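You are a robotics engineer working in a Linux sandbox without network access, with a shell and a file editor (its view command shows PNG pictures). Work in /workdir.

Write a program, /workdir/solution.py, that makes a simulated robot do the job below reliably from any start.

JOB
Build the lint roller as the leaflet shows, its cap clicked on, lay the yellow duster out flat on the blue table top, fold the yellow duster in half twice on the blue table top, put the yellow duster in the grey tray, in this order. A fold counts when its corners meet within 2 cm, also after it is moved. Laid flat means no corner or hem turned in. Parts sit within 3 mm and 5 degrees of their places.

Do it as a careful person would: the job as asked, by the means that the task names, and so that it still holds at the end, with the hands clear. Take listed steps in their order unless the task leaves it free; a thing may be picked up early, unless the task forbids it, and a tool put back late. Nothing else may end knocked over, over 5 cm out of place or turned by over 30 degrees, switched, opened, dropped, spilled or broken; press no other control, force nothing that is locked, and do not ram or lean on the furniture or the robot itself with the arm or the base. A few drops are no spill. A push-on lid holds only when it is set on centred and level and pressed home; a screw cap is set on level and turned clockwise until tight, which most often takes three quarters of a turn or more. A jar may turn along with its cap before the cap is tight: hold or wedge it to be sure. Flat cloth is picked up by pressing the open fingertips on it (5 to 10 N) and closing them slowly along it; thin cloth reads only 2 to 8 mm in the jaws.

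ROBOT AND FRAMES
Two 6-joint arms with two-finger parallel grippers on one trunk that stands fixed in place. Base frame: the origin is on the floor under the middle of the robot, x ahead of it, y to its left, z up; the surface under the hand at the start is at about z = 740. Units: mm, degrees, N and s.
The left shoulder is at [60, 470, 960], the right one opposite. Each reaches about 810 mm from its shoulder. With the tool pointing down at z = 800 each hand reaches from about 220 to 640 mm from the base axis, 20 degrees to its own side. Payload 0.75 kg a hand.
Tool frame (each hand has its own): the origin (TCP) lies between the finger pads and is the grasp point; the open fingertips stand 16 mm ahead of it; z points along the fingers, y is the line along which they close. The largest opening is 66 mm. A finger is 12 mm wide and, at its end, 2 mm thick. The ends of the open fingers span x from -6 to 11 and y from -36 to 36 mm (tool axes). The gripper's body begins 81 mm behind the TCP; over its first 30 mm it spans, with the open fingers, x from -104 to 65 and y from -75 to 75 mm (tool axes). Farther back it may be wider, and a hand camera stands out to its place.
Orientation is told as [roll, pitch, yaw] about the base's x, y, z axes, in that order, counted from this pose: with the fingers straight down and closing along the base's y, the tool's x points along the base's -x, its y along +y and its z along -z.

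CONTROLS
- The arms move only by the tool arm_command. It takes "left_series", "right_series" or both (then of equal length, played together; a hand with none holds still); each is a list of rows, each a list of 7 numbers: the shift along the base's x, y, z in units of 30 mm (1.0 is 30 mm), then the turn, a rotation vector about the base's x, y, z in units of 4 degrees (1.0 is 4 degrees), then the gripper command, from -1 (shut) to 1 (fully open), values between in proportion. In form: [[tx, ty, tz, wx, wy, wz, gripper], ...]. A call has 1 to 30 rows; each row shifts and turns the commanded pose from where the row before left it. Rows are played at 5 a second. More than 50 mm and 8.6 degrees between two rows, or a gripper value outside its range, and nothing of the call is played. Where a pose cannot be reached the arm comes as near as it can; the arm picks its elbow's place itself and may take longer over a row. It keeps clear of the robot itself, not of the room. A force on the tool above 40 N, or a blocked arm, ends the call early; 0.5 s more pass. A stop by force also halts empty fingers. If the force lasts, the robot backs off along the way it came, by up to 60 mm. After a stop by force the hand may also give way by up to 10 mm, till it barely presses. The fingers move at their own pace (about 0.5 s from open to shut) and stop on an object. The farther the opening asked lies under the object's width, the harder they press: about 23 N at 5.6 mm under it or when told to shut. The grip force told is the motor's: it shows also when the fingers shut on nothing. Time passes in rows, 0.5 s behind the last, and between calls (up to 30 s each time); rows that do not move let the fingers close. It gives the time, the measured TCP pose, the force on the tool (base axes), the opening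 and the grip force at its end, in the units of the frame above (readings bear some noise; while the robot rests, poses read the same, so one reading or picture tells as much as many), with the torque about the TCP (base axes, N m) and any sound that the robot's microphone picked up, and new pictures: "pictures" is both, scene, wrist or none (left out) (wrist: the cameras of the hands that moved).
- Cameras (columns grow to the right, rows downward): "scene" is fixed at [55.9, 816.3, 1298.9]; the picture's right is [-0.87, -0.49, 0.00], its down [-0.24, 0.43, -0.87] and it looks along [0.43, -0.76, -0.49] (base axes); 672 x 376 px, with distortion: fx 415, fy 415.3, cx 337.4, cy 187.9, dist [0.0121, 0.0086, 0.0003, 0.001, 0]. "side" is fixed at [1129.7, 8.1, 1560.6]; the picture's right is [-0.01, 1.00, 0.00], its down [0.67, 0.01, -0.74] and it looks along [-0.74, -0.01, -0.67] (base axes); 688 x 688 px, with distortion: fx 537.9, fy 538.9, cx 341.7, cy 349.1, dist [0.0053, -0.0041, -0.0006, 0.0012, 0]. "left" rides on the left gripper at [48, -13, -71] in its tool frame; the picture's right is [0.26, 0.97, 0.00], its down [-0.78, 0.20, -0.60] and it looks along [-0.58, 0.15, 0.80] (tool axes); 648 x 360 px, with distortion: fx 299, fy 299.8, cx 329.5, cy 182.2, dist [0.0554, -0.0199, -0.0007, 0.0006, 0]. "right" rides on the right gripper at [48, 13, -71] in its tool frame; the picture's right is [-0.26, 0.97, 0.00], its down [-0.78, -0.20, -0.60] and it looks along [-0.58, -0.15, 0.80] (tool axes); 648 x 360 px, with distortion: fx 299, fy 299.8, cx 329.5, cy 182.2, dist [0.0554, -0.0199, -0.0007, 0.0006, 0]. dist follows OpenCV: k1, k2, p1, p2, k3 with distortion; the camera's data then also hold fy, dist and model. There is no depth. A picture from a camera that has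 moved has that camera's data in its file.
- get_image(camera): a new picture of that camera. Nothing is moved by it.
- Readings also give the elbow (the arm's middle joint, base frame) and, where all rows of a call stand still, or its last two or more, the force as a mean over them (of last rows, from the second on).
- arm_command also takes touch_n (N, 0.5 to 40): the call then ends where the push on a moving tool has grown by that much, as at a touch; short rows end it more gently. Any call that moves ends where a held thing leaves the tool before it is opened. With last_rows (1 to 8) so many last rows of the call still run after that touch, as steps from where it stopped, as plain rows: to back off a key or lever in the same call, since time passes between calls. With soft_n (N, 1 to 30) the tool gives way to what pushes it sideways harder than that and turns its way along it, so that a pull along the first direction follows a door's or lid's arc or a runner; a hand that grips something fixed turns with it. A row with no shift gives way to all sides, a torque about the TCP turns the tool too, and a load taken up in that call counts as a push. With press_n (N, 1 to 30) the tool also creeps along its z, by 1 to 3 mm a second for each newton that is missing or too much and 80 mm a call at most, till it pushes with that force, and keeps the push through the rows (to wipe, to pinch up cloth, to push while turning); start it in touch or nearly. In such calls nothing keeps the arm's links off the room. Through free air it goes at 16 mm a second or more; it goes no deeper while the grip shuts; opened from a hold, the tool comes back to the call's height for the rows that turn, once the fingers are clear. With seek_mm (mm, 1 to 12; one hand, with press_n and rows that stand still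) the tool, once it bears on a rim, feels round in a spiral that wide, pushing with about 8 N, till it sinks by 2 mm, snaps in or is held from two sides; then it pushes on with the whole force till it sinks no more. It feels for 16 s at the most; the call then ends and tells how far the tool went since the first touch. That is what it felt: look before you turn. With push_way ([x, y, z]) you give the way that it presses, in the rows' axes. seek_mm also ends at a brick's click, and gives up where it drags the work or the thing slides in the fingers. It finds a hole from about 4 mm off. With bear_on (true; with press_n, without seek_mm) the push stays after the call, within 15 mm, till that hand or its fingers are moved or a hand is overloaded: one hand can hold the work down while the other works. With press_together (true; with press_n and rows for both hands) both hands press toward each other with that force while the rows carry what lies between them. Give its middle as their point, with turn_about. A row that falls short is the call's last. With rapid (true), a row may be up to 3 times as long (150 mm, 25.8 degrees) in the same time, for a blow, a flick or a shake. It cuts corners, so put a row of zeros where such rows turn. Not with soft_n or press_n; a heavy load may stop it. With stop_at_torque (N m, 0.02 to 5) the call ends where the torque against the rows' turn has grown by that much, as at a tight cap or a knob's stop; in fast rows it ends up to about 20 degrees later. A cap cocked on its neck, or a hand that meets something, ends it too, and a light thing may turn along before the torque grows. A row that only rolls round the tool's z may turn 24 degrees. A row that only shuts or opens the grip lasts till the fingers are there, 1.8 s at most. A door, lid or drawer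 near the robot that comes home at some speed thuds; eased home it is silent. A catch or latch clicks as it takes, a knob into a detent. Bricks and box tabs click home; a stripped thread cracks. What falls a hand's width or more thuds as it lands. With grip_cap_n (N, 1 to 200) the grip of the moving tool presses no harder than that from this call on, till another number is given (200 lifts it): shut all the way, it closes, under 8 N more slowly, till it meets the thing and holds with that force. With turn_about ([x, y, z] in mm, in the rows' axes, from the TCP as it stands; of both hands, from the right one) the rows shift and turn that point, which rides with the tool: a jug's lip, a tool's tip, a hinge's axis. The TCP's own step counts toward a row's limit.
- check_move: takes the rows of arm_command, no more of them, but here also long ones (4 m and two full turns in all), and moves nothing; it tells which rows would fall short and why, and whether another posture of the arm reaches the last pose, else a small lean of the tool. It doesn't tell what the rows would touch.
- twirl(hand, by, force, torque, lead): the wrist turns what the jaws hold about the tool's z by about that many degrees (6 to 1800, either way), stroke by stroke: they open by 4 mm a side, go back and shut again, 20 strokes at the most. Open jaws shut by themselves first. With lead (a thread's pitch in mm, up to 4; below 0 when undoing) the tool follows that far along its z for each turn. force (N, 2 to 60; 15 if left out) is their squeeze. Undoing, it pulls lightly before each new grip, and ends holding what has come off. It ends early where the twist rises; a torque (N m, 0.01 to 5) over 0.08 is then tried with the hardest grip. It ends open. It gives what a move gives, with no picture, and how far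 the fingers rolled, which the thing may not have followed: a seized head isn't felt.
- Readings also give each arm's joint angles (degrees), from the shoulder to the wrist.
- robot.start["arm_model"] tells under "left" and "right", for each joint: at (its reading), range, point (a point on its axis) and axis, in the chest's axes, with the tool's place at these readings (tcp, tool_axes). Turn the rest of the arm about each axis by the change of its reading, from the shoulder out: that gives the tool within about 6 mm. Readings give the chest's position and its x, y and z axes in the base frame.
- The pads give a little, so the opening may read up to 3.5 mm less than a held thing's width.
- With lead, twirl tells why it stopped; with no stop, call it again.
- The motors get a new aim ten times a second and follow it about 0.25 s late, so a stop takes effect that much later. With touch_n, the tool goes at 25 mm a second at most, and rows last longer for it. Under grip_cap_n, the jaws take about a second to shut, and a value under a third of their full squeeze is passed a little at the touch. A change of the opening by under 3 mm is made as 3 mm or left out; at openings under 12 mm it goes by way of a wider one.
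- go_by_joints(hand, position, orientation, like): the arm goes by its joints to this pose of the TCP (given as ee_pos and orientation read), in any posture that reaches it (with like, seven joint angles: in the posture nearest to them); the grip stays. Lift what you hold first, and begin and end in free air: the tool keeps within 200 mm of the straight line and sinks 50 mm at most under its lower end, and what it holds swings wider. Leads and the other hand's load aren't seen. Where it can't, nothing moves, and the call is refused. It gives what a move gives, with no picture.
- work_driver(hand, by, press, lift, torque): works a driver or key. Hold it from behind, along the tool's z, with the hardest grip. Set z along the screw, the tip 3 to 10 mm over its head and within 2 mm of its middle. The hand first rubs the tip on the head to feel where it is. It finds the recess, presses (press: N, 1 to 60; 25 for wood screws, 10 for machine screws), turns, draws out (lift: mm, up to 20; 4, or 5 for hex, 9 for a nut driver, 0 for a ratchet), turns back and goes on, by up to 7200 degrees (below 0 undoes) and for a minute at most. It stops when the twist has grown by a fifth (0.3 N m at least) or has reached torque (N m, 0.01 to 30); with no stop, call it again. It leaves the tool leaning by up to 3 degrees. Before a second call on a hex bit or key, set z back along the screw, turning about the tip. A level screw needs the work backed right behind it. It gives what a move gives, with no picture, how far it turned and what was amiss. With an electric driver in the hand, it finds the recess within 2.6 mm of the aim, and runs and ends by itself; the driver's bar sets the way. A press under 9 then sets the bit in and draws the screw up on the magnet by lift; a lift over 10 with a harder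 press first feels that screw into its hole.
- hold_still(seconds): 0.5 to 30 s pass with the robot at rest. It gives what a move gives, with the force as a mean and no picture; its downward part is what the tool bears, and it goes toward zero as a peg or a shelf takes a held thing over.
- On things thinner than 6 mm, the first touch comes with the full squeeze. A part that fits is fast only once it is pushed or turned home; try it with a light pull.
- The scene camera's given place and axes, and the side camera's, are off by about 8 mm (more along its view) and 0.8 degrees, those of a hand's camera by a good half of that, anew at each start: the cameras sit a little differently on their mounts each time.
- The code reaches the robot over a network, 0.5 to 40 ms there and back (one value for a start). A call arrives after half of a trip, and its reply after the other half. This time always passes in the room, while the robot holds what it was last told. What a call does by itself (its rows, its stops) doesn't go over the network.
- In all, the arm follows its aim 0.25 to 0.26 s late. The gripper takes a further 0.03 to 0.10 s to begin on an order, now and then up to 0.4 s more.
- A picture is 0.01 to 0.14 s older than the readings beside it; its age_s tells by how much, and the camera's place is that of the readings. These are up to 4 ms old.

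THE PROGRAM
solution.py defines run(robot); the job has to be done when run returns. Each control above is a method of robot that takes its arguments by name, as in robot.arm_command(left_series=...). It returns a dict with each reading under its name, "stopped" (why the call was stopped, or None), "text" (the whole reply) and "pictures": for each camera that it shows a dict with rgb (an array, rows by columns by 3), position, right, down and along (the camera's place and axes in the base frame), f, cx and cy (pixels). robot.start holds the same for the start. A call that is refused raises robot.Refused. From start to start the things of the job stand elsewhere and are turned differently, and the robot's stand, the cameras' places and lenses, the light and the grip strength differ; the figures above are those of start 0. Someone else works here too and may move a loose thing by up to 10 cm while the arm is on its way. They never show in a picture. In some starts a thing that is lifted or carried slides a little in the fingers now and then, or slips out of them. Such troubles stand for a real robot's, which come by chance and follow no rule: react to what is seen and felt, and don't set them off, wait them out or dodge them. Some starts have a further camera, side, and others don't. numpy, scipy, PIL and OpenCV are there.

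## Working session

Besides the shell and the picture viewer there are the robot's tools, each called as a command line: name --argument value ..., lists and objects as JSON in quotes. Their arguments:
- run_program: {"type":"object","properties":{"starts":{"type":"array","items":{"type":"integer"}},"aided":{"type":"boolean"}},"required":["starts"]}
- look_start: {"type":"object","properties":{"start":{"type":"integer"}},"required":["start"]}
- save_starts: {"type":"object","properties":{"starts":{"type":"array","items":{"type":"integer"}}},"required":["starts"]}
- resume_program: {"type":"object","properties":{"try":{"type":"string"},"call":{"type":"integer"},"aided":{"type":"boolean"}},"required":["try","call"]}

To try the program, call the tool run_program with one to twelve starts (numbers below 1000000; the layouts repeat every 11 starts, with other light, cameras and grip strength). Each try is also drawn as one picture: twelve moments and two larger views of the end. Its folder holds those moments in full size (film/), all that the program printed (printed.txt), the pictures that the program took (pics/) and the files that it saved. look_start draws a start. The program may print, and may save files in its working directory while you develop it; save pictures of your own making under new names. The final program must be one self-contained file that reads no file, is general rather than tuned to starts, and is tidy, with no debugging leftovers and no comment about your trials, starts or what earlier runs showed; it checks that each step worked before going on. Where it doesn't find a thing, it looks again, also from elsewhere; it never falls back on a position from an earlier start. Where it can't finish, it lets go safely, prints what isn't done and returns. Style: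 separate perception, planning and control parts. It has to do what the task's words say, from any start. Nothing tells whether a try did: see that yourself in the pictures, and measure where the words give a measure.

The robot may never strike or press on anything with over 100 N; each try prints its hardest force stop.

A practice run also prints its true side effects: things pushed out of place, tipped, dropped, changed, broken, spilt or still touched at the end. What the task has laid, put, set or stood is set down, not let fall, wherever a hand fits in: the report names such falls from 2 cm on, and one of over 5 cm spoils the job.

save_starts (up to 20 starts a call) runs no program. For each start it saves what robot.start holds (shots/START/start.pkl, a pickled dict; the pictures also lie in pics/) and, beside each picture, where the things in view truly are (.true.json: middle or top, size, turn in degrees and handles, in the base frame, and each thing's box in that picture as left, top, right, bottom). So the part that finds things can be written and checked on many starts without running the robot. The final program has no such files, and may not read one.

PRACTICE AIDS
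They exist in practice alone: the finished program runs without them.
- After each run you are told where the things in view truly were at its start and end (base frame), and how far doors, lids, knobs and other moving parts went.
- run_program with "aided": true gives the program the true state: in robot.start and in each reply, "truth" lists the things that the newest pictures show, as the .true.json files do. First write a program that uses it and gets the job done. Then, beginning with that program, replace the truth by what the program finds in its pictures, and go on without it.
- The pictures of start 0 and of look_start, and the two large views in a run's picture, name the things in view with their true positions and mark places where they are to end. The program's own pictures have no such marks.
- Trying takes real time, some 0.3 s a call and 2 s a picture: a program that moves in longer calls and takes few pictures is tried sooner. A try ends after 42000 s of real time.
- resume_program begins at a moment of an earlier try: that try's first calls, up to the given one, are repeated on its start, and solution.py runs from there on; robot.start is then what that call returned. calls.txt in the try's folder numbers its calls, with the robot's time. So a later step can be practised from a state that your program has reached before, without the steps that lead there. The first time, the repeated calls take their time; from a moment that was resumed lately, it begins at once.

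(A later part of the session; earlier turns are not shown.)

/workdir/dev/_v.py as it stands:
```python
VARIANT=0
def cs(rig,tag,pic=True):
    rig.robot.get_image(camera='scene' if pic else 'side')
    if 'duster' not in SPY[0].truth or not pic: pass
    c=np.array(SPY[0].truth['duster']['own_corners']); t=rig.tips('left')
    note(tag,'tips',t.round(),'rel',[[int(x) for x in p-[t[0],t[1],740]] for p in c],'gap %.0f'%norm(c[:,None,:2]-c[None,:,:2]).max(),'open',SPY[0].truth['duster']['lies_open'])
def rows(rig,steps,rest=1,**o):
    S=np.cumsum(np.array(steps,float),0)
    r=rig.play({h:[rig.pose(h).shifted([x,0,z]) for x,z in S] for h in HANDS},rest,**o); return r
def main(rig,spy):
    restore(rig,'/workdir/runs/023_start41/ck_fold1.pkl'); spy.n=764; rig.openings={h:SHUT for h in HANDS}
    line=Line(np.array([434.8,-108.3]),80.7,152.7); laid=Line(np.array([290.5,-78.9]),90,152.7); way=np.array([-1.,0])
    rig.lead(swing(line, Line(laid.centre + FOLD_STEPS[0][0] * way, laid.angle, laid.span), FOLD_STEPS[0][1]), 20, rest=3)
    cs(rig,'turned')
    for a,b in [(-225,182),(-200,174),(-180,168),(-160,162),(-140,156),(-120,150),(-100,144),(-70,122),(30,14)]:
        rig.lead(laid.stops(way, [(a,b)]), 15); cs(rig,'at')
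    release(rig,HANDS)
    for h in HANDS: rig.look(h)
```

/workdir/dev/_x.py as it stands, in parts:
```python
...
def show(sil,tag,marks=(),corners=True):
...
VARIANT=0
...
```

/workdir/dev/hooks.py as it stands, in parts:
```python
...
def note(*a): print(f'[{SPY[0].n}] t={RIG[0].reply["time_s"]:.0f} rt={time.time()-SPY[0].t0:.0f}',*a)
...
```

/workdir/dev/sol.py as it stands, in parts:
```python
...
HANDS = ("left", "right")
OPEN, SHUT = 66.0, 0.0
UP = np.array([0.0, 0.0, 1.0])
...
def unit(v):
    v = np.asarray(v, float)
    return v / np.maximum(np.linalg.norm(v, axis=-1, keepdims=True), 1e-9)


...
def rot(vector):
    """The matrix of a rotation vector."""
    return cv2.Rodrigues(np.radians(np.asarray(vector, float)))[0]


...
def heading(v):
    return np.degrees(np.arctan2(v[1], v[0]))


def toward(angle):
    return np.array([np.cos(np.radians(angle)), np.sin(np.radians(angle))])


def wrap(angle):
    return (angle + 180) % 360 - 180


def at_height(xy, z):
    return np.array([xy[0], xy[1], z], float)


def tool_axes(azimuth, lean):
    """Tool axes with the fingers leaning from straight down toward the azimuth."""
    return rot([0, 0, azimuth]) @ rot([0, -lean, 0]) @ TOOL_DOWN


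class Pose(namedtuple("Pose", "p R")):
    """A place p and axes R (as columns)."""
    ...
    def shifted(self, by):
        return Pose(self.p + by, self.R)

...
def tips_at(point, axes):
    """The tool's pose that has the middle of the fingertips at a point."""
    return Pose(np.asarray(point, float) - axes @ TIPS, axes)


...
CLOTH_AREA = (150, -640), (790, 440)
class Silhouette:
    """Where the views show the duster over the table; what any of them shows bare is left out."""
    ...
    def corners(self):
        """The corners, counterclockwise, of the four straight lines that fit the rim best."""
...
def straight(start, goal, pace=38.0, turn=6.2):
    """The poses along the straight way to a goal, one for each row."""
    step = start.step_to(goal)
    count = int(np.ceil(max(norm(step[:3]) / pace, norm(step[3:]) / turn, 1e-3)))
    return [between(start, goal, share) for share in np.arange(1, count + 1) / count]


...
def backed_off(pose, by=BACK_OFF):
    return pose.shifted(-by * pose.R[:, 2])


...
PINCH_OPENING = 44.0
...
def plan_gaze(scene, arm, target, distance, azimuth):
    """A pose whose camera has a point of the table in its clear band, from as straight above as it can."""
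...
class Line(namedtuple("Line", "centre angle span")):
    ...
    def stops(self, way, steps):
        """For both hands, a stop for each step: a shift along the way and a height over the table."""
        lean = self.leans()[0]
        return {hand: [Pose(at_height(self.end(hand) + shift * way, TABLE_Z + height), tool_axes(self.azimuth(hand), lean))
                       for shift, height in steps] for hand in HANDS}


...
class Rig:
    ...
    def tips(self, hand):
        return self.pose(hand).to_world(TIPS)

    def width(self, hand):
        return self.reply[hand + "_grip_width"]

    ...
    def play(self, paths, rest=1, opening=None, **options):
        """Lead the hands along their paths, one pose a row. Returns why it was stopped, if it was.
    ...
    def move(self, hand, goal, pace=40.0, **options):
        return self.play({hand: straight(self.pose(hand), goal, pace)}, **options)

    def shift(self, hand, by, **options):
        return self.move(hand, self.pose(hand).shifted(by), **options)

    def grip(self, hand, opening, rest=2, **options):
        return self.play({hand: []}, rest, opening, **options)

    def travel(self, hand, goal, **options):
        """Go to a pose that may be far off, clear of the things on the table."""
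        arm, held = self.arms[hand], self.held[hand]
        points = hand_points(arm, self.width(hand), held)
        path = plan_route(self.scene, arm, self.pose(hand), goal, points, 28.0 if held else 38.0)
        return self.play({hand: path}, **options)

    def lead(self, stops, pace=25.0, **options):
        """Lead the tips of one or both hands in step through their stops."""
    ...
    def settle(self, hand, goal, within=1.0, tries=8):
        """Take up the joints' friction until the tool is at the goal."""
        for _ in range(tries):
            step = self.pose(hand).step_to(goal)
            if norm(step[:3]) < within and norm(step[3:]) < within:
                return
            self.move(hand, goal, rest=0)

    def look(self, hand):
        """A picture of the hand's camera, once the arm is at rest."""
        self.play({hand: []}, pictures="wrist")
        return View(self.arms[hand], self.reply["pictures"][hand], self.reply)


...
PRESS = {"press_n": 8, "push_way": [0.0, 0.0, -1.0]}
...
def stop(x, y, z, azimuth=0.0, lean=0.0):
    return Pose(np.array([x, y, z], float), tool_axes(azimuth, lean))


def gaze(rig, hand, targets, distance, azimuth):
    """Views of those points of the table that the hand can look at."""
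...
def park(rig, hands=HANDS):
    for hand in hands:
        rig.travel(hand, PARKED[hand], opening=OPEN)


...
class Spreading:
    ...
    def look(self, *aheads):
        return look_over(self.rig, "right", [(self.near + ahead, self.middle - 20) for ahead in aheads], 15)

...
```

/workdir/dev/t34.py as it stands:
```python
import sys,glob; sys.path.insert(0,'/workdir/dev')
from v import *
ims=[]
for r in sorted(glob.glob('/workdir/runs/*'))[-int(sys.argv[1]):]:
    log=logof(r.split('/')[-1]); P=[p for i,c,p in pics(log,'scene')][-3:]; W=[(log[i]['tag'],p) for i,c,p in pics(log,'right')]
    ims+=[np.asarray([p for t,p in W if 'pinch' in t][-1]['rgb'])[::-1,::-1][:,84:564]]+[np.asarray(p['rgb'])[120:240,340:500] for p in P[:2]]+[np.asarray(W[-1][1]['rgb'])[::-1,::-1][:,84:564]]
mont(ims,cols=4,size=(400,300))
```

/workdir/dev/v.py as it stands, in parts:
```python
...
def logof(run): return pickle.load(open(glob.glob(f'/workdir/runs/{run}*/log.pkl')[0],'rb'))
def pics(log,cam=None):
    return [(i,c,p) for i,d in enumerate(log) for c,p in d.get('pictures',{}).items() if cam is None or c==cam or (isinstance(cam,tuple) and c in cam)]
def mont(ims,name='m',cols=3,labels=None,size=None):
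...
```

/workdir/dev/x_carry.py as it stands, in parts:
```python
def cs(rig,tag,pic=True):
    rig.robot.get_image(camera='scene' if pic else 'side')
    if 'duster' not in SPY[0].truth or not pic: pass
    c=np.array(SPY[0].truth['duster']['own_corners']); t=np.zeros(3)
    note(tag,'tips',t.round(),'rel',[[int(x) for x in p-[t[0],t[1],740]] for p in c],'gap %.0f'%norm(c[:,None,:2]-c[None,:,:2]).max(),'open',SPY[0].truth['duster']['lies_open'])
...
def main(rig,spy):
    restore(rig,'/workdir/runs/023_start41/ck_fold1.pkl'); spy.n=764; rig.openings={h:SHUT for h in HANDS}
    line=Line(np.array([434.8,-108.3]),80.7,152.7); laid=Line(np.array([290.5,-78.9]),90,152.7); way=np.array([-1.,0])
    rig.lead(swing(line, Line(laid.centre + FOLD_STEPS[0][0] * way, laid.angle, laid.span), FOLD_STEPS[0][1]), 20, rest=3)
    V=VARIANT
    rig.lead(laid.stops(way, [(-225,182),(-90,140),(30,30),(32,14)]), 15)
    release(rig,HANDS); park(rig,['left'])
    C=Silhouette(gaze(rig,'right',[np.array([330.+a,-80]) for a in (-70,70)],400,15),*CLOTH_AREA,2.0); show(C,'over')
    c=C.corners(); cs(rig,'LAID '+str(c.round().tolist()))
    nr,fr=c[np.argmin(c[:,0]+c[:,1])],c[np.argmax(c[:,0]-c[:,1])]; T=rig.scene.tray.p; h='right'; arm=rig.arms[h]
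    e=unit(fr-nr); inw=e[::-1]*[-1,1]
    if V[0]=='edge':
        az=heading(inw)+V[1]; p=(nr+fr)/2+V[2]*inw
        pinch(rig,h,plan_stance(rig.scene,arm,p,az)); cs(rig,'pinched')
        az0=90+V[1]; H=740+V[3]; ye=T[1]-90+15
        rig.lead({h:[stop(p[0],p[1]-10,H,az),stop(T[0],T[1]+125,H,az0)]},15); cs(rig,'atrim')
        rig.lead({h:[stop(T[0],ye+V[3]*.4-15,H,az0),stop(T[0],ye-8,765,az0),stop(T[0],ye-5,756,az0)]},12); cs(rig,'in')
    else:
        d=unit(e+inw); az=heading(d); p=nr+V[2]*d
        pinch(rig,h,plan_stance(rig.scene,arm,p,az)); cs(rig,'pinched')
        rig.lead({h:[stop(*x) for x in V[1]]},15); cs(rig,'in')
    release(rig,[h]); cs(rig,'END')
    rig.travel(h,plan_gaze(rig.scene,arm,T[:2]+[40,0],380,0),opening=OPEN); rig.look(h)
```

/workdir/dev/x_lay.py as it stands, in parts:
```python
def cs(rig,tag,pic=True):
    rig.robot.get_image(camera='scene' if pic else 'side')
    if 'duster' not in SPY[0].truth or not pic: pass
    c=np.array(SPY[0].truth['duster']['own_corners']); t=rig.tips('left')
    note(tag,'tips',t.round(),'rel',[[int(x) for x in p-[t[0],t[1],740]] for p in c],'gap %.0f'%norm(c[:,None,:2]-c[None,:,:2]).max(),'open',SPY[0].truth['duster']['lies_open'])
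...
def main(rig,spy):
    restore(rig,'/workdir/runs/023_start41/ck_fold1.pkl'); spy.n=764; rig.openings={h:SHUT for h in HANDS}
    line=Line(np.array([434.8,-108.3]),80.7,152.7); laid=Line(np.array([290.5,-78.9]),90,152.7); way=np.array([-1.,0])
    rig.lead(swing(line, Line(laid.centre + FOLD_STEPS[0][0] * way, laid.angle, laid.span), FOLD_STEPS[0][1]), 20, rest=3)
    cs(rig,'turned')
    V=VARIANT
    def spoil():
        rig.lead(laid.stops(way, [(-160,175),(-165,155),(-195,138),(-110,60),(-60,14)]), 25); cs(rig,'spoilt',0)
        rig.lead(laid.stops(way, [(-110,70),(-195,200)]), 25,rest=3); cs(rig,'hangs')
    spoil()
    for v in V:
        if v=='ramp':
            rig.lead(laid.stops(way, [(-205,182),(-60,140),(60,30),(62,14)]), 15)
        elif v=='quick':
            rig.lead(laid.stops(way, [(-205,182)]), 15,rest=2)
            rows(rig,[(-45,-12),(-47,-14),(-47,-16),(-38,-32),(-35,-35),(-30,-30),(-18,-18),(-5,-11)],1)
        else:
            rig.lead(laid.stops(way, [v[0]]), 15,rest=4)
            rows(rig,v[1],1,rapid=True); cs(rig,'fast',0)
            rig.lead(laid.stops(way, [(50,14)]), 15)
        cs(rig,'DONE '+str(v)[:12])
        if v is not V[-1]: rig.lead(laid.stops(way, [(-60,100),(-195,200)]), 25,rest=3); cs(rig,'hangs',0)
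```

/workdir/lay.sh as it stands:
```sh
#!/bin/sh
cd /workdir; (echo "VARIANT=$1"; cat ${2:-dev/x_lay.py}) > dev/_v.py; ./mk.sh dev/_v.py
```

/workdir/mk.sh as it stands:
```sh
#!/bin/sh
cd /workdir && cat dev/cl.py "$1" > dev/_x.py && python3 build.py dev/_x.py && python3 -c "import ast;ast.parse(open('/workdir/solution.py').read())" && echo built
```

```bash
cd /workdir; cat $(ls -d runs/*/ | tail -1)out.txt | cut -c1-260; python3 - <<'EOF'
import sys,glob; sys.path.insert(0,'dev')
from v import *
log=logof(sorted(glob.glob('runs/*'))[-1][5:]); P=[(log[i]['n'],p) for i,c,p in pics(log,'scene')][-9:-1]
ims=[(255*(np.asarray(p['rgb'])[145:235,280:410]/255)**.7).astype(np.uint8) for n,p in P]
mont(ims,cols=4,size=(390,270),labels=[n for n,p in P]); a=cv2.imread('view/m.png')
mont([np.asarray(p['rgb'])[::-1,::-1] for i,c,p in pics(log,('left','right'))[-2:]],cols=2,size=(780,433)); cv2.imwrite('view/m.png',np.vstack([a,cv2.imread('view/m.png')]))
EOF
```

```text
[766] t=1141 rt=8 turned tips [490.   0. 949.] rel [[-2, 3, 40], [27, 4, 46], [35, 1, 51], [-27, 7, 52]] gap 63 open 0.07
[768] t=1142 rt=13 at tips [515.  -3. 932.] rel [[-17, 5, 24], [22, 10, 30], [31, 5, 34], [-43, 3, 39]] gap 75 open 0.07
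[770] t=1144 rt=17 at tips [488.  -3. 911.] rel [[-7, 1, 1], [22, 0, 6], [37, -3, 11], [-22, 11, 13]] gap 62 open 0.07
[772] t=1145 rt=21 at tips [469.  -1. 898.] rel [[19, -8, 1], [27, -4, 6], [38, -6, 7], [-7, 0, 1]] gap 47 open 0.08
[774] t=1146 rt=24 at tips [450.  -3. 903.] rel [[30, 1, 2], [31, 6, 4], [43, 4, 7], [-16, 3, 4]] gap 60 open 0.08
[776] t=1147 rt=28 at tips [431.  -2. 897.] rel [[41, 0, 1], [44, 6, 3], [55, 5, 8], [-5, -1, 1]] gap 61 open 0.1
[778] t=1148 rt=32 at tips [411.  -2. 892.] rel [[48, 2, 1], [50, 9, 2], [59, 9, 9], [11, 5, 1]] gap 48 open 0.11
[780] t=1149 rt=36 at tips [389.  -3. 885.] rel [[47, 4, 1], [51, 12, 3], [54, 14, 4], [25, 18, 1]] gap 29 open 0.12
[782] t=1151 rt=41 at tips [361.  -3. 864.] rel [[76, 4, 1], [81, 12, 6], [85, 12, 12], [57, 19, 1]] gap 29 open 0.15
[784] t=1154 rt=51 at tips [260.  -3. 762.] rel [[155, 4, 1], [160, 10, 6], [161, 10, 12], [136, 18, 1]] gap 26 open 0.25
```

View /workdir/view/m.png

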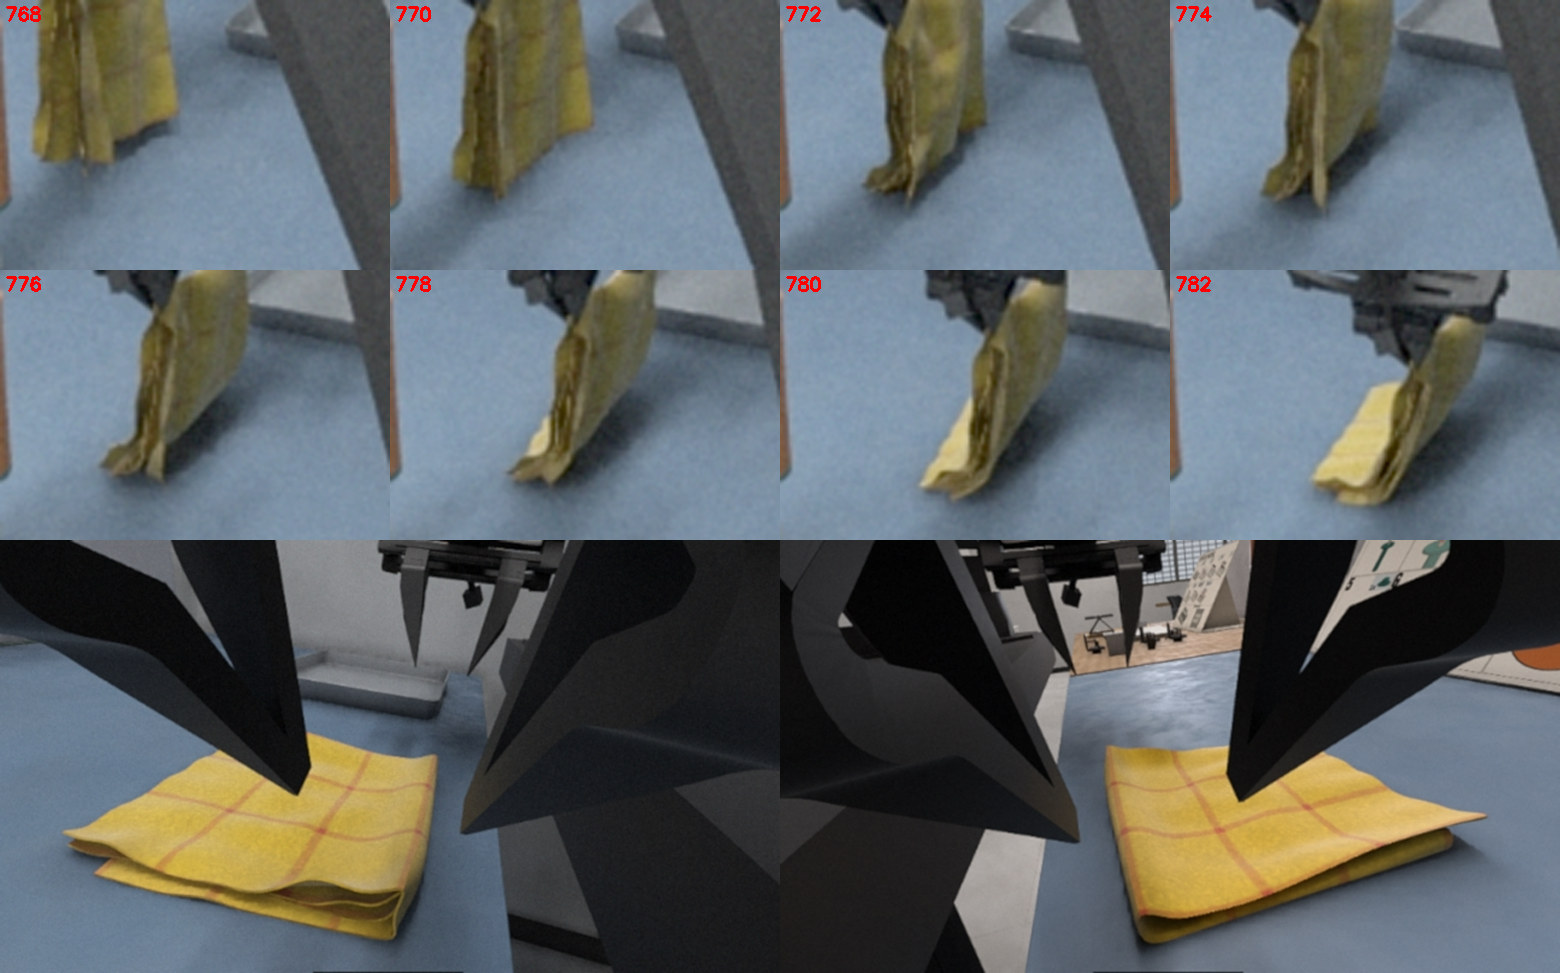

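```bash
cd /workdir; python3 - <<'EOF'
s=open('dev/x_lay.py').read()
s=s[:s.index("    V=VARIANT")].replace("    cs(rig,'turned')\n","").replace("t=rig.tips('left')","t=np.zeros(3)")+'''    V=VARIANT; roll=rot([0,-V[0],0])
    def go(steps,pace=15,**o): rig.lead({h:[Pose(p.p,roll@p.R) for p in ps] for h,ps in laid.stops(way,steps).items()},pace,**o)
    x0,x1=(-290,-10) if V[0] else (-235,50)
    go([(x0,195)]); go([(x0+5,180),(x0+70,148),(x0+150,138)]); cs(rig,'plateau %s'%rig.tips('left'))
    go([(x1-30,25)]); go([(x1-20,10)],8); go([(x1-15,5)],8); go([(x1,4)],8); cs(rig,'low %s %s'%(rig.tips('left'),rig.tips('right')))
    rig.play(dict.fromkeys(HANDS,[]),4,(SHUT,16)); rig.play({h:straight(rig.pose(h),backed_off(rig.pose(h),80),10) for h in HANDS})
    cs(rig,'released'); park(rig,['left'])
    C=Silhouette(gaze(rig,'right',[np.array([370.-x1+a,-80]) for a in (-70,70)],400,15),*CLOTH_AREA,2.0); show(C,'over')
    c=C.corners(); note(c.round().tolist())
    nr,fr,nl=c[np.argmin(c[:,0]+c[:,1])],c[np.argmax(c[:,0]-c[:,1])],c[np.argmin(c[:,0]-c[:,1])]; T=rig.scene.tray.p; h='right'; arm=rig.arms[h]
    def scoop(edge,inw,flap,tilt):
        az=heading(inw)-90; az=az if abs(wrap(az-20))<100 else az+180
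        R=rot(tilt*at_height(toward(heading(inw)-90),0))@tool_axes(az,0)
        pose=tips_at(at_height(edge+(flap-22)*inw,740),R)
        rig.travel(h,pose.shifted(50*UP),opening=PINCH_OPENING)
        for rise in (30,20): rig.move(h,pose.shifted(rise*UP),pace=8,rest=0)
        rig.settle(h,pose.shifted(16*UP),1.5,3)
        rig.grip(h,PINCH_OPENING,rest=11,grip_cap_n=200,**PRESS); rig.play({h:[]},1,pictures='wrist',**PRESS); a=rig.tips(h)
        rig.play({h:straight(rig.pose(h),rig.pose(h).shifted(at_height(22*inw,0)),2.3)},0,(PINCH_OPENING,SHUT),**PRESS)
        rig.grip(h,SHUT); b=rig.tips(h); rig.shift(h,28*UP,pace=8); rig.look(h); cs(rig,'scooped %s %s w %.1f'%(a,b,rig.width(h)))
        return az,b
    ye=T[1]-90+V[2]
    if V[1]=='one':
        inw=unit(fr-nr)[::-1]*[-1,1]; az,p=scoop((nr+fr)/2,inw,V[2],7); H=800; az0=0
        rig.lead({h:[stop(p[0],p[1]-10,H,az),stop(T[0],T[1]+125,H,az0)]},15); cs(rig,'atrim')
    else:
        inw=unit(nl-nr)[::-1]*[1,-1]; az,p=scoop((nr+nl)/2,inw,V[2],7); H=800; az0=az+90-heading(inw)
        rig.lead({h:[stop(p[0],p[1],830,az),stop(p[0]+70,p[1],945,az),stop(T[0],T[1]+215,945,az0)]},20); cs(rig,'hangs')
        rig.lead({h:[stop(T[0],T[1]+190,915,az0),stop(T[0],T[1]+70,860,az0)]},15)
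    rig.lead({h:[stop(T[0],ye+10,H,az0),stop(T[0],ye-10,765,az0),stop(T[0],ye-12,754,az0)]},12); cs(rig,'in')
    rig.play({h:[]},4,(SHUT,16)); rig.shift(h,80*UP,pace=10); cs(rig,'END')
    rig.travel(h,plan_gaze(rig.scene,arm,T[:2]+[0,40],380,0),opening=OPEN); rig.look(h)
'''
open('dev/x_carry.py','w').write(s)
s=open('dev/t34.py').read().replace("'pinch' in t","'scoop' in t"); open('dev/t34.py','w').write(s)
EOF
./lay.sh "(0,'one',30)" dev/x_carry.py
```

```text
built
```

resume_program --try "023_start41" --call 764 --aided true

```text
start 41: the program ran to its end; ended at 1199 s after 37 calls; force stops 0; side effects: none; picture: runs/032_start41/film.png
truly, at the start (base frame, mm): roller drum middle [483.0, 105.0, 784.0], turned 107.0 degrees; bearing ring middle [421.0, 382.0, 746.0], turned 118.0 degrees; fresh lint roll middle [259.0, 358.0, 790.0], turned 22.0 degrees; roller cover middle [397.0, 261.0, 802.0], turned -131.0 degrees; roller end cap middle [394.0, 124.0, 749.0], turned -100.0 degrees; yellow duster middle [448.0, -138.0, 758.0], its own corners [[474.0, -24.0, 763.0], [438.0, -124.0, 741.0], [386.0, -263.0, 741.0], [515.0, -126.0, 773.0]], 18% lying open; blue table top top [560.0, -95.0, 740.0], turned -90.0 degrees; tray top [390.0, -440.0, 744.0], turned -90.0 degrees; lint roller handle middle [490.0, 175.0, 849.0], turned -90.0 degrees
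truly, at the end (base frame, mm): roller cover middle [490.0, 174.0, 903.0], turned -165.0 degrees; yellow duster middle [389.0, -436.0, 749.0], its own corners [[477.0, -357.0, 746.0], [482.0, -358.0, 752.0], [489.0, -382.0, 757.0], [455.0, -341.0, 745.0]], 27% lying open; blue table top top [560.0, -95.0, 740.0], turned -90.0 degrees; tray top [390.0, -440.0, 744.0], turned -90.0 degrees; grey tray middle [390.0, -440.0, 755.0], turned -90.0 degrees; lint roller handle middle [490.0, 175.0, 849.0], turned -90.0 degrees
```

```bash
cd /workdir; cat $(ls -d runs/*/ | tail -1)out.txt | cut -c1-260; ./lay.sh "(30,'two',30)" dev/x_carry.py
```

```text
[768] t=1146 rt=22 plateau [374.4  -3.5 874.9] tips [0. 0. 0.] rel [[433, 0, 1], [445, 3, 3], [450, 4, 7], [411, 12, 1]] gap 40 open 0.14
[773] t=1152 rt=45 low [258.8  -2.8 748. ] [ 259.6 -155.2  748.5] tips [0. 0. 0.] rel [[415, 6, 2], [420, 9, 6], [421, 9, 11], [394, 20, 1]] gap 29 open 0.25
[776] t=1156 rt=58 released tips [0. 0. 0.] rel [[414, 9, 2], [419, 12, 7], [419, 12, 13], [392, 24, 1]] gap 30 open 0.27
[781] t=1169 rt=67 [[246.0, -163.0], [427.0, -159.0], [421.0, 25.0], [242.0, 17.0]]
[792] t=1184 rt=101 scooped [ 338.  -152.   745.3] [ 342.6 -127.6  745.5] w 2.4 tips [0. 0. 0.] rel [[416, 15, 2], [422, 18, 6], [427, 5, 13], [394, 30, 1]] gap 41 open 0.24
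[794] t=1187 rt=115 atrim tips [0. 0. 0.] rel [[457, -182, 2], [462, -179, 7], [469, -195, 12], [436, -167, 1]] gap 43 open 0.23
[796] t=1192 rt=133 in tips [0. 0. 0.] rel [[477, -357, 6], [482, -359, 11], [489, -382, 16], [455, -341, 5]] gap 53 open 0.25
[799] t=1196 rt=146 END tips [0. 0. 0.] rel [[477, -357, 6], [482, -358, 12], [489, -382, 17], [455, -341, 5]] gap 53 open 0.27
built
```

resume_program --try "023_start41" --call 764 --aided true

```text
start 41: the program ran to its end; ended at 1210 s after 40 calls; force stops 0; side effects: none; picture: runs/033_start41/film.png
truly, at the start (base frame, mm): roller drum middle [483.0, 105.0, 784.0], turned 107.0 degrees; bearing ring middle [421.0, 382.0, 746.0], turned 118.0 degrees; fresh lint roll middle [259.0, 358.0, 790.0], turned 22.0 degrees; roller cover middle [397.0, 261.0, 802.0], turned -131.0 degrees; roller end cap middle [394.0, 124.0, 749.0], turned -100.0 degrees; yellow duster middle [448.0, -138.0, 758.0], its own corners [[474.0, -24.0, 763.0], [438.0, -124.0, 741.0], [386.0, -263.0, 741.0], [515.0, -126.0, 773.0]], 18% lying open; blue table top top [560.0, -95.0, 740.0], turned -90.0 degrees; tray top [390.0, -440.0, 744.0], turned -90.0 degrees; lint roller handle middle [490.0, 175.0, 849.0], turned -90.0 degrees
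truly, at the end (base frame, mm): roller cover middle [490.0, 174.0, 903.0], turned -165.0 degrees; yellow duster middle [396.0, -422.0, 748.0], its own corners [[318.0, -336.0, 748.0], [318.0, -335.0, 751.0], [308.0, -341.0, 757.0], [314.0, -342.0, 745.0]], 27% lying open; blue table top top [560.0, -95.0, 740.0], turned -90.0 degrees; tray top [390.0, -440.0, 744.0], turned -90.0 degrees; grey tray middle [390.0, -440.0, 755.0], turned -90.0 degrees; lint roller handle middle [490.0, 175.0, 849.0], turned -90.0 degrees
```

```bash
cd /workdir; cat $(ls -d runs/*/ | tail -1)out.txt | cut -c1-260; python3 dev/t34.py 2
```

```text
[768] t=1146 rt=28 plateau [430.4  -1.9 875.5] tips [0. 0. 0.] rel [[495, -4, 1], [503, 1, 2], [507, 6, 8], [480, 7, 1]] gap 27 open 0.14
[769] t=1148 rt=35 SHORT left [385.5  -1.9 833.5] [330.5  -2.6 765. ] time_s: 1148.4
left_ee_pos: [377.1, 2.9, 846.2]
left_orientation: [35.0, -25.2, -107.5]
left_force: [1.5, -0.8, 2.0]
left_ft_torque: [0.16, 0.06, 0.02]
left_grip_width: 3.4
left_finger_force: 33.5
lef
[769] t=1148 rt=35 SHORT right [ 389.  -155.4  838.9] [ 330.5 -155.2  765. ] time_s: 1148.4
left_ee_pos: [377.1, 2.9, 846.2]
left_orientation: [35.0, -25.2, -107.5]
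left_force: [1.5, -0.8, 2.0]
left_ft_torque: [0.16, 0.06, 0.02]
left_grip_width: 3.4
left_finger_force: 33.5
lef
[770] t=1149 rt=38 SHORT left [378.4  -2.  822.6] [320.5  -2.6 750. ] time_s: 1149.4
left_ee_pos: [369.7, 2.9, 835.1]
left_orientation: [35.1, -25.2, -107.4]
left_force: [1.5, -1.1, 2.1]
left_ft_torque: [0.13, -0.01, 0.02]
left_grip_width: 3.4
left_finger_force: 32.7
le
[770] t=1149 rt=38 SHORT right [ 384.9 -154.9  834.1] [ 320.5 -155.2  750. ] time_s: 1149.4
left_ee_pos: [369.7, 2.9, 835.1]
left_orientation: [35.1, -25.2, -107.4]
left_force: [1.5, -1.1, 2.1]
left_ft_torque: [0.13, -0.01, 0.02]
left_grip_width: 3.4
left_finger_force: 32.7
le
[771] t=1150 rt=41 SHORT left [369.7  -2.  813. ] [315.5  -2.6 745. ] time_s: 1150.4
left_ee_pos: [360.9, 3.2, 825.3]
left_orientation: [34.9, -25.9, -107.3]
left_force: [0.1, -0.2, 3.2]
left_ft_torque: [0.08, 0.01, 0.03]
left_grip_width: 3.4
left_finger_force: 33.3
lef
[771] t=1150 rt=41 SHORT right [ 379.4 -154.2  828.9] [ 315.5 -155.2  745. ] time_s: 1150.4
left_ee_pos: [360.9, 3.2, 825.3]
left_orientation: [34.9, -25.9, -107.3]
left_force: [0.1, -0.2, 3.2]
left_ft_torque: [0.08, 0.01, 0.03]
left_grip_width: 3.4
left_finger_force: 33.3
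lef
[772] t=1151 rt=44 SHORT left [360.2  -3.  803.8] [300.5  -2.6 744. ] time_s: 1151.3
left_ee_pos: [351.3, 2.2, 816.1]
left_orientation: [34.5, -25.5, -107.3]
left_force: [0.6, 0.0, 2.3]
left_ft_torque: [-0.04, 0.1, -0.07]
left_grip_width: 3.4
left_finger_force: 33.1
lef
[772] t=1151 rt=44 SHORT right [ 374.2 -153.9  825.2] [ 300.5 -155.2  744. ] time_s: 1151.3
left_ee_pos: [351.3, 2.2, 816.1]
left_orientation: [34.5, -25.5, -107.3]
left_force: [0.6, 0.0, 2.3]
left_ft_torque: [-0.04, 0.1, -0.07]
left_grip_width: 3.4
left_finger_force: 33.1
lef
[773] t=1151 rt=44 low [360.2  -3.  803.8] [ 374.2 -153.9  825.2] tips [0. 0. 0.] rel [[491, -2, 1], [499, 3, 6], [501, 9, 10], [477, 9, 1]] gap 24 open 0.22
[776] t=1155 rt=50 released tips [0. 0. 0.] rel [[491, -2, 1], [500, 3, 5], [499, 7, 10], [476, 9, 1]] gap 25 open 0.27
[781] t=1170 rt=59 [[333.0, -179.0], [515.0, -164.0], [501.0, 12.0], [319.0, 4.0]]
[793] t=1186 rt=96 scooped [334.1 -88.4 745.3] [356.1 -78.1 745.3] w 4.8 tips [0. 0. 0.] rel [[488, 3, 1], [497, 7, 5], [495, 11, 10], [473, 13, 1]] gap 25 open 0.24
[795] t=1192 rt=119 hangs tips [0. 0. 0.] rel [[354, -223, 38], [343, -208, 42], [335, -203, 47], [361, -242, 41]] gap 47 open 0.08
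[797] t=1198 rt=136 SHORT right [ 386.  -448.3  822.8] [ 386. -510.  754.] time_s: 1197.7
left_ee_pos: [298.4, 467.3, 1089.2]
left_orientation: [0.5, -0.9, -0.8]
left_force: [2.1, -0.4, -0.2]
left_ft_torque: [-0.01, -0.03, -0.05]
left_grip_width: 66.0
left_finger_force: 0.1

[798] t=1198 rt=136 in tips [0. 0. 0.] rel [[316, -338, 7], [317, -337, 10], [306, -341, 16], [314, -344, 5]] gap 12 open 0.18
[801] t=1202 rt=143 END tips [0. 0. 0.] rel [[318, -336, 8], [318, -335, 11], [308, -341, 17], [314, -342, 5]] gap 12 open 0.27
```

View /workdir/view/m.png

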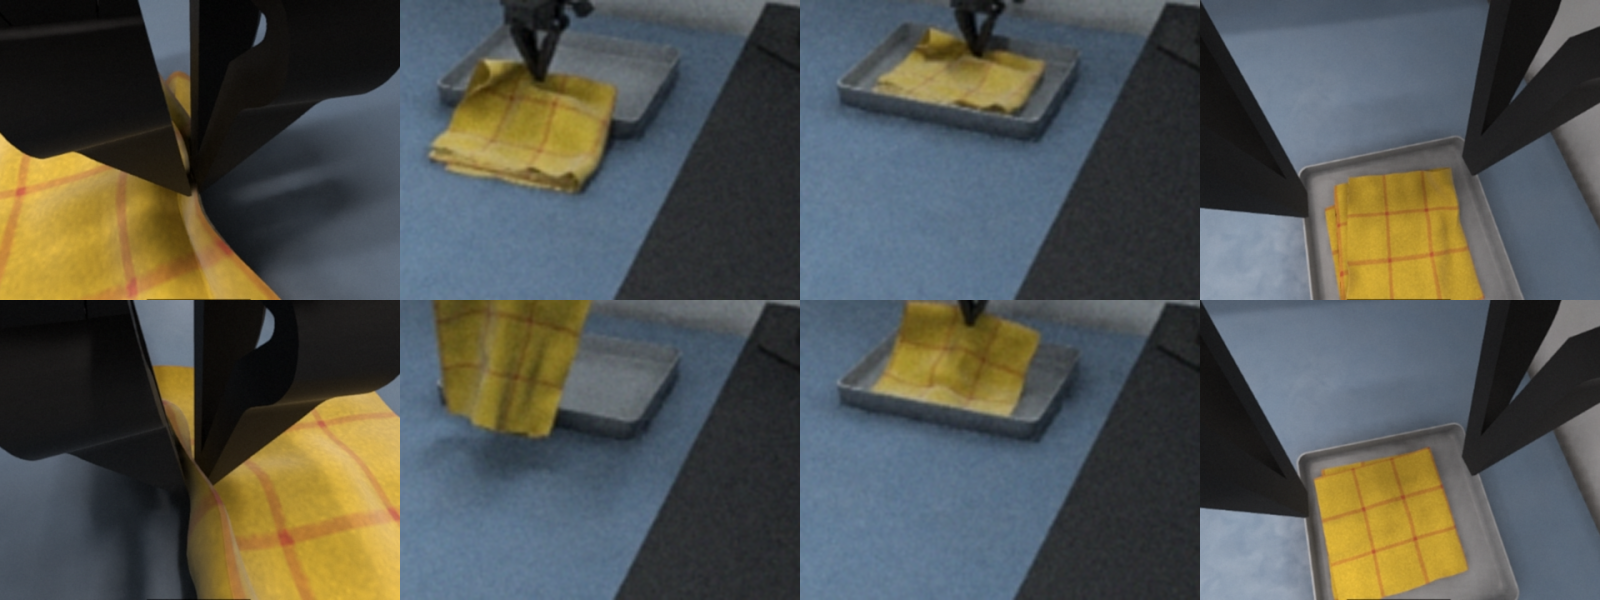

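```bash
cd /workdir; sed -n '768,772p;796,799p' runs/033_start41/calls.txt | cut -c1-300; python3 - <<'EOF'
import sys,glob; sys.path.insert(0,'dev')
from v import *
log=logof('033_start41')
for d in log:
    if d['n'] in (769,770,796,797):
        print(d['n'],{k:v for k,v in d.items() if k not in ('pictures','truth','arms','kw','tag') and 'force' not in k and 'torque' not in k and 'chest' not in k}, [len(v) for k,v in d['kw'].items() if 'series' in k])
EOF
```

```text
768 1146.5 s get_image
769 1148.4 s arm_command
770 1149.4 s arm_command
771 1150.4 s arm_command
772 1151.3 s arm_command
796 1195.4 s arm_command
797 1197.7 s arm_command
798 1197.7 s get_image
799 1199.0 s arm_command
769 {'stopped': None, 'time_s': 1148.4, 'left_ee_pos': [377.1, 2.9, 846.2], 'left_orientation': [35.0, -25.2, -107.5], 'left_grip_width': 3.4, 'left_joint angles': [58.0, 30.4, 0.0, 99.9, -38.5, 10.1, -5.7], 'left_elbow': [168.1, 297.0, 1188.0], 'right_ee_pos': [377.3, -159.0, 848.5], 'right_orientation': [-33.4, -24.1, 106.9], 'right_grip_width': 3.6, 'right_joint angles': [42.7, 14.0, 0.0, 127.9, 117.4, 4.4, -173.0], 'right_elbow': [155.8, -381.9, 1237.0], 'right hand out of reach, approached as far as the arm can': 'row 5 (row 5: joint 6 at its end (1 is at the shoulder); short by 7.0 mm and 0.0 degrees)', "left joints allow a turn about the tool's z of": [170.0, -180.0], "right joints allow a turn about the tool's z of": [360.0, -10.0], 'call': 'arm_command', 'n': 769} [12, 12]
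770 {'stopped': None, 'time_s': 1149.4, 'left_ee_pos': [369.7, 2.9, 835.1], 'left_orientation': [35.1, -25.2, -107.4], 'left_grip_width': 3.4, 'left_joint angles': [58.9, 31.2, 0.0, 101.2, -50.0, 9.0, 6.5], 'left_elbow': [167.2, 293.0, 1186.0], 'right_ee_pos': [373.1, -158.6, 843.7], 'right_orientation': [-32.6, -24.5, 106.4], 'right_grip_width': 3.6, 'right_joint angles': [43.0, 14.4, 0.0, 128.3, 121.4, 4.8, -176.2], 'right_elbow': [156.9, -380.0, 1235.9], 'right hand out of reach, approached as far as the arm can': 'row 2 (row 2: joint 6 at its end (1 is at the shoulder); short by 10.0 mm and 0.0 degrees)', "left joints allow a turn about the tool's z of": [180.0, -170.0], "right joints allow a turn about the tool's z of": [360.0, -10.0], 'call': 'arm_command', 'n': 770} [16, 16]
796 {'stopped': None, 'time_s': 1195.4, 'left_ee_pos': [298.4, 467.3, 1088.9], 'left_orientation': [0.5, -0.9, -0.9], 'left_grip_width': 66.0, 'left_joint angles': [1.0, -23.1, 0.0, 107.5, -0.5, 94.8, 0.1], 'left_elbow': [-3.0, 470.9, 1259.1], 'right_ee_pos': [382.3, -371.1, 879.0], 'right_orientation': [0.7, 1.6, -179.0], 'right_grip_width': 4.3, 'right_joint angles': [17.7, 5.5, 0.0, 119.9, -1.4, 53.2, -162.5], 'right_elbow': [144.0, -442.9, 1252.9], "right joints allow a turn about the tool's z of": [330.0, -10.0], 'call': 'arm_command', 'n': 796} [13]
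797 {'stopped': None, 'time_s': 1197.7, 'left_ee_pos': [298.4, 467.3, 1089.2], 'left_orientation': [0.5, -0.9, -0.8], 'left_grip_width': 66.0, 'left_joint angles': [1.0, -23.1, 0.0, 107.5, -0.5, 94.8, 0.1], 'left_elbow': [-3.0, 470.9, 1259.1], 'right_ee_pos': [384.5, -448.9, 836.7], 'right_orientation': [1.2, 0.7, -179.0], 'right_grip_width': 4.3, 'right_joint angles': [4.5, 9.5, 0.0, 124.8, -1.8, 45.1, -175.3], 'right_elbow': [168.0, -460.9, 1246.1], 'right hand out of reach, approached as far as the arm can': 'row 9 (row 9: joint 6 at its end (1 is at the shoulder); short by 13.0 mm and 1.0 degrees)', "right joints allow a turn about the tool's z of": [350.0, 0.0], 'call': 'arm_command', 'n': 797} [17]
```

```bash
cd /workdir; cat dev/seq.py; python3 dev/seq.py 023 | cut -c1-900
```

```text
import sys,glob,re
for r in sorted(glob.glob(f'/workdir/runs/{sys.argv[1]}_*')):
    L=open(r+'/out.txt').read().split('\n'); out=[]; on=False; rt=0
    for l in L:
        if 'checkpoint cover' in l: on=True
        if not on and 'Failure' not in l and 'Error' not in l: continue
        m=re.match(r'\[(\d+)\] t=\d+ rt=(\d+) (.*)',l); b=m.group(3) if m else l
        if b.startswith('pinch'): w=b.split()[-1]; out.append(b[6].upper()+w)
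        elif b.startswith('taut'): out.append('T'+b.split()[1])
        elif b.startswith('toward'): out.append('>')
        elif b.startswith('away'): out.append('<')
        elif b.startswith('hem'): out.append('h'+b.split()[-2]+b.split()[-1][0])
        elif b.startswith('FLAT'): out.append(f'[{m.group(1)}]FLAT'+re.search(r'open (\S+)',b).group(1))
        elif b.startswith('GAPS'): out.append(f'[{m.group(1)}]G'+re.sub(r'\s+',' ',b[5:]))
        elif b.startswith('LOST'): out.append(f'[{m.group(1)}]LOST')
        elif b.startswith('take_tip failed'): out.append(f'[{m.group(1)}]XTIP')
        elif b.startswith('SHORT'): out.append('s')
        elif re.match(r'\w*(Lost|Failure|Error|Refused)',b): out.append('!'+b[:50]+'!')
        if m: rt=m.group(2)
    print(r.split('start')[-1],f'({rt}s)',' '.join(out),'\n')
40 (0s)  

41 (3342s) R3.6 L2.9 T371 > R2.4 T284 < h282F R3.4 L2.4 T280 < h302F R2.2 L2.4 T308 < h348F R2.2 L2.2 T335 < h349T R0.0 R2.4 L2.4 T337 [682]FLAT0.98 L2.2 R2.2 [731]G[350.8 350.8 14.1 6.1 350.5 350.4] L3.6 R3.8 [779]G[11.4 15.1 31.3 6.1 40.7 42. ] 

42 (7034s) R2.1 L2.1 T374 > R2.3 T280 < h253F R2.8 L1.8 T238 < h288F R2.3 L7.4 T267 < h324F R2.2 L2.2 T317 < h334F R2.3 L2.6 T331 < h340F R3.7 L2.3 T327 < h352F R2.8 L2.3 T323 < h360F R2.3 L2.8 T335 < h352F R2.2 L2.2 T322 < h348F R2.8 L2.2 R2.2 L2.9 T370 > R2.2 T288 < h309F R2.2 L2.1 T296 < h336F R2.2 L2.3 T327 < h337F R2.2 L2.8 T332 < h355F R2.1 L2.4 T322 < h338F R2.2 L2.3 T321 < h351F R2.1 L2.8 T319 < h344F R2.2 L2.2 T328 < h338F R2.4 L2.8 T326 < h353F R2.3 L2.2 R8.6 L4.0 T260 > R2.2 T373 > R2.1 T250 < h284F R2.2 L2.4 T266 < h311F R2.3 L2.1 T311 < h350F R2.3 L2.3 T336 < h349T R2.3 L2.8 T341 [1827]FLAT0.9 h350F [1831]XTIP 

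43 (5221s) R2.4 L2.0 T341 > R2.6 T287 < h268F R2.4 L7.0 T327 < h334F R2.4 L4.8 T369 > R0.0 R2.6 T248 < h310F R6.3 L4.2 T263 < h309F R7.7 L4.2 T278 < h318F R6.0 L4.4 T296 < h324F R8.3 L8.2 T291 < h340F R6.6 L6.0 T299 < h322F R5.3 L7.5 R4.2 L3.1 T347 > R2.4 s T232 < h294F R3.2 L2.2 T275 < h316F [1090]XTIP [1102]XTIP 

44 (2111s) R1.6 L2.2 T365 > R2.4 T286 < h352T [451]XTIP R2.2 L2.4 T373 > R2.2 T292 < h344T [570]XTIP [582]XTIP 

45 (3411s) R1.9 L2.5 T361 > R2.2 T257 < h295F R2.5 L2.2 T289 < h255F R2.5 L3.1 T247 < h248F R2.5 L2.2 T224 < h286F R2.5 L6.2 T247 < h272F R2.5 L2.5 T323 < h324F R2.5 L3.1 [769]LOST [784]XTIP [796]XTIP 

46 (6866s) R2.9 s L1.4 T372 > R2.2 T235 < h284F R4.0 L2.2 T264 < h238F R2.5 L2.2 T213 s < h279F R2.9 L3.6 T316 s s [599]LOST R4.7 L2.2 T337 > R3.2 s T175 s s < h223F R2.9 L2.9 T309 < h350F R2.5 L2.2 T303 < h351F R2.2 L2.2 T329 < h314F R2.2 L2.2 T346 < h357F R3.6 L2.2 T331 < h357F R2.5 L2.5 T323 < h357F R2.2 L2.2 T326 < h307F R2.5 L2.2 T340 < h358F R2.5 L2.2 R2.9 s L2.2 T258 > R2.2 T297 < h291F R2.9 L3.6 T371 > R2.5 T281 < h305F R2.9 L2.2 T293 < h352F R2.2 L2.2 T320 < h359F R2.9 L3.6 T336 < h340T R2.2 L2.2 T329 [1553]FLAT0.98 L2.2 R2.2 [1601]G[ 3.6 358.3 343.4 356.3 341.6 23.2] L2.5 R4.0 [1648]G[ 4.6 3.5 44.2 3.6 48.1 46.3] 

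47 (2616s) R1.7 L3.0 T372 > R2.3 T303 < h334F R2.3 L2.6 T331 < h344T R3.0 L2.3 T337 [602]FLAT1.0 L2.6 R3.0 [651]G[357.8 357.5 7.1 2.2 354.3 354. ] 

48 (5806s) R3.5 L2.2 T372 > R2.8 s T257 < h287F R2.8 L2.9 T274 < h265F R2.5 L5.0 T239 < h262F R2.8 L4.1 T268 < h264F R2.8 L4.1 T252 < h343F R2.4 L2.4 T335 < h323F R2.4 L3.4 T308 < h348F R2.2 L2.2 T341 < h342F R2.8 L2.4 T307 < h352F R2.2 L2.4 R2.7 L0.0 L2.5 T314 > [991]XTIP R3.2 L3.1 T372 > R3.1 T253 < h245F R2.4 L2.7 T375 > R2.2 T278 < h267F R2.4 L7.8 T272 < h279F R3.4 L3.2 T279 < h360F R2.0 [1330]XTIP 

49 (3704s) R2.9 L2.7 T372 > R2.2 T291 < h243F R2.4 L2.2 T271 < h341F R2.4 L4.2 T326 < h303F R2.9 L2.6 T337 < h352F R2.2 L2.2 T328 < h353F R2.4 L2.2 T328 < h352F R2.4 L2.6 T339 < h359F R2.4 L2.2 T328 < h348F R2.2 L2.2 T314 < h354F [859]XTIP [871]XTIP [883]XTIP 

50 (5587s) R3.5 s L4.3 T371 > R2.3 T276 < h262F R2.3 L10.5 T247 < h274F R2.3 L3.1 T268 < h330F R2.3 L2.3 T309 < h343T R2.3 L2.3 T322 [699]FLAT0.93 h354T [703]XTIP R2.3 L2.3 T371 > R6.2 T284 < h311F R2.7 [837]XTIP R3.1 s L8.2 T327 > R2.3 T371 > R2.3 T340 < h304F R2.7 L3.5 T285 < h332F R2.7 L2.3 T297 < h347F R2.3 L2.3 T330 < h354F R2.3 L2.3 T332 < h342F R2.7 L2.3 T333 < h350F R2.3 L2.3 T335 < h355F R2.3 L2.3 T332 < h348F R2.7 L2.3 

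51 (4694s) R3.6 L2.9 T373 > R2.4 T276 < h348F R2.4 L2.4 T338 < h345F R2.6 L2.4 T319 < h352F [559]XTIP R2.7 L2.4 T373 > R2.4 T268 < h356F R2.4 L2.4 T340 < h350F R2.7 L2.4 T334 < h306F R2.4 L2.4 T341 < h357F R3.1 L2.9 T342 < h342F R2.4 L2.4 T337 < h355F R2.9 L2.7 T339 < h338F R2.4 L2.4 T342 < h355T R2.7 L2.4 T330 [1082]FLAT0.98 L2.4 R2.4 [1131]G[344. 357.7 59.1 43.4 344.7 351.3] 
```

```bash
cd /workdir; python3 - <<'EOF'
s=open('dev/x_carry.py').read()
a=s.index("    go([(x0,195)])"); b=s.index("    def scoop")
s=s[:a]+'''    go([(x0,195)]); go([(x0+5,180),(x0+70,148),(x0+150,138),(x1-20,25)])
    rig.play(dict.fromkeys(HANDS,[]),4,(SHUT,20)); rig.play({h:straight(rig.pose(h),backed_off(rig.pose(h),80),10) for h in HANDS})
    cs(rig,'released'); park(rig,['left']); T=rig.scene.tray.p; h='right'; arm=rig.arms[h]
'''+s[b:s.index("    ye=T[1]")].replace("def scoop(edge,inw,flap,tilt):","def scoop(edge,inw,flap,tilt,az0):").replace("az=az if abs(wrap(az-20))<100 else az+180","az=az if abs(wrap(az-az0))<90 else az+180; az=wrap(az)")+'''    way=toward(180); mid=np.array([350.,-80]); az0=V[1]
    for k in range(3):
        C=Silhouette(gaze(rig,'right',[mid+[a,0] for a in (-70,70)],400,15),*CLOTH_AREA,2.0); show(C,'over')
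        c=C.corners(); e=c[np.argsort(c@way)[2:]]; inw=unit(e[1]-e[0])[::-1]*[1,-1]; inw*=-np.sign(inw@way)
        az,p=scoop(e.mean(0),inw,V[2],7,az0); az0=0; way=toward(-90); X=370
        rig.lead({h:[stop(*(p[:2]+25*inw),830,az),stop(*(p[:2]+90*inw),945,az),stop(X,70 if k<2 else T[1]+215,945,0)]},20); cs(rig,'hangs')
        if k<2: rig.lead({h:[stop(X,y,740+z) for y,z in ((65,180),(0,148),(-90,135),(-200,28))]},15); mid=np.array([X,-130.])
        else:
            ye=T[1]-90+V[2]; rig.lead({h:[stop(T[0],y,z) for y,z in ((T[1]+190,915),(T[1]+70,860),(ye+10,800),(ye-15,768))]},15)
        rig.play({h:[]},4,(SHUT,20)); rig.shift(h,80*UP,pace=10); cs(rig,'RELAID')
    rig.travel(h,plan_gaze(rig.scene,arm,T[:2]+[0,40],380,0),opening=OPEN); rig.look(h)
'''
open('dev/x_carry.py','w').write(s)
EOF
./lay.sh "(0,90,30)" dev/x_carry.py
```

```text
built
```

resume_program --try "023_start41" --call 764 --aided true

```text
start 41: the program ran to its end; ended at 1263 s after 73 calls; force stops 0; side effects: none; picture: runs/034_start41/film.png
truly, at the start (base frame, mm): roller drum middle [483.0, 105.0, 784.0], turned 107.0 degrees; bearing ring middle [421.0, 382.0, 746.0], turned 118.0 degrees; fresh lint roll middle [259.0, 358.0, 790.0], turned 22.0 degrees; roller cover middle [397.0, 261.0, 802.0], turned -131.0 degrees; roller end cap middle [394.0, 124.0, 749.0], turned -100.0 degrees; yellow duster middle [448.0, -138.0, 758.0], its own corners [[474.0, -24.0, 763.0], [438.0, -124.0, 741.0], [386.0, -263.0, 741.0], [515.0, -126.0, 773.0]], 18% lying open; blue table top top [560.0, -95.0, 740.0], turned -90.0 degrees; tray top [390.0, -440.0, 744.0], turned -90.0 degrees; lint roller handle middle [490.0, 175.0, 849.0], turned -90.0 degrees
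truly, at the end (base frame, mm): roller cover middle [490.0, 174.0, 903.0], turned -165.0 degrees; yellow duster middle [383.0, -447.0, 749.0], its own corners [[457.0, -357.0, 747.0], [460.0, -362.0, 745.0], [470.0, -369.0, 745.0], [445.0, -355.0, 751.0]], 26% lying open; blue table top top [560.0, -95.0, 740.0], turned -90.0 degrees; tray top [390.0, -440.0, 744.0], turned -90.0 degrees; grey tray middle [390.0, -440.0, 755.0], turned -90.0 degrees; lint roller handle middle [490.0, 175.0, 849.0], turned -90.0 degrees
```

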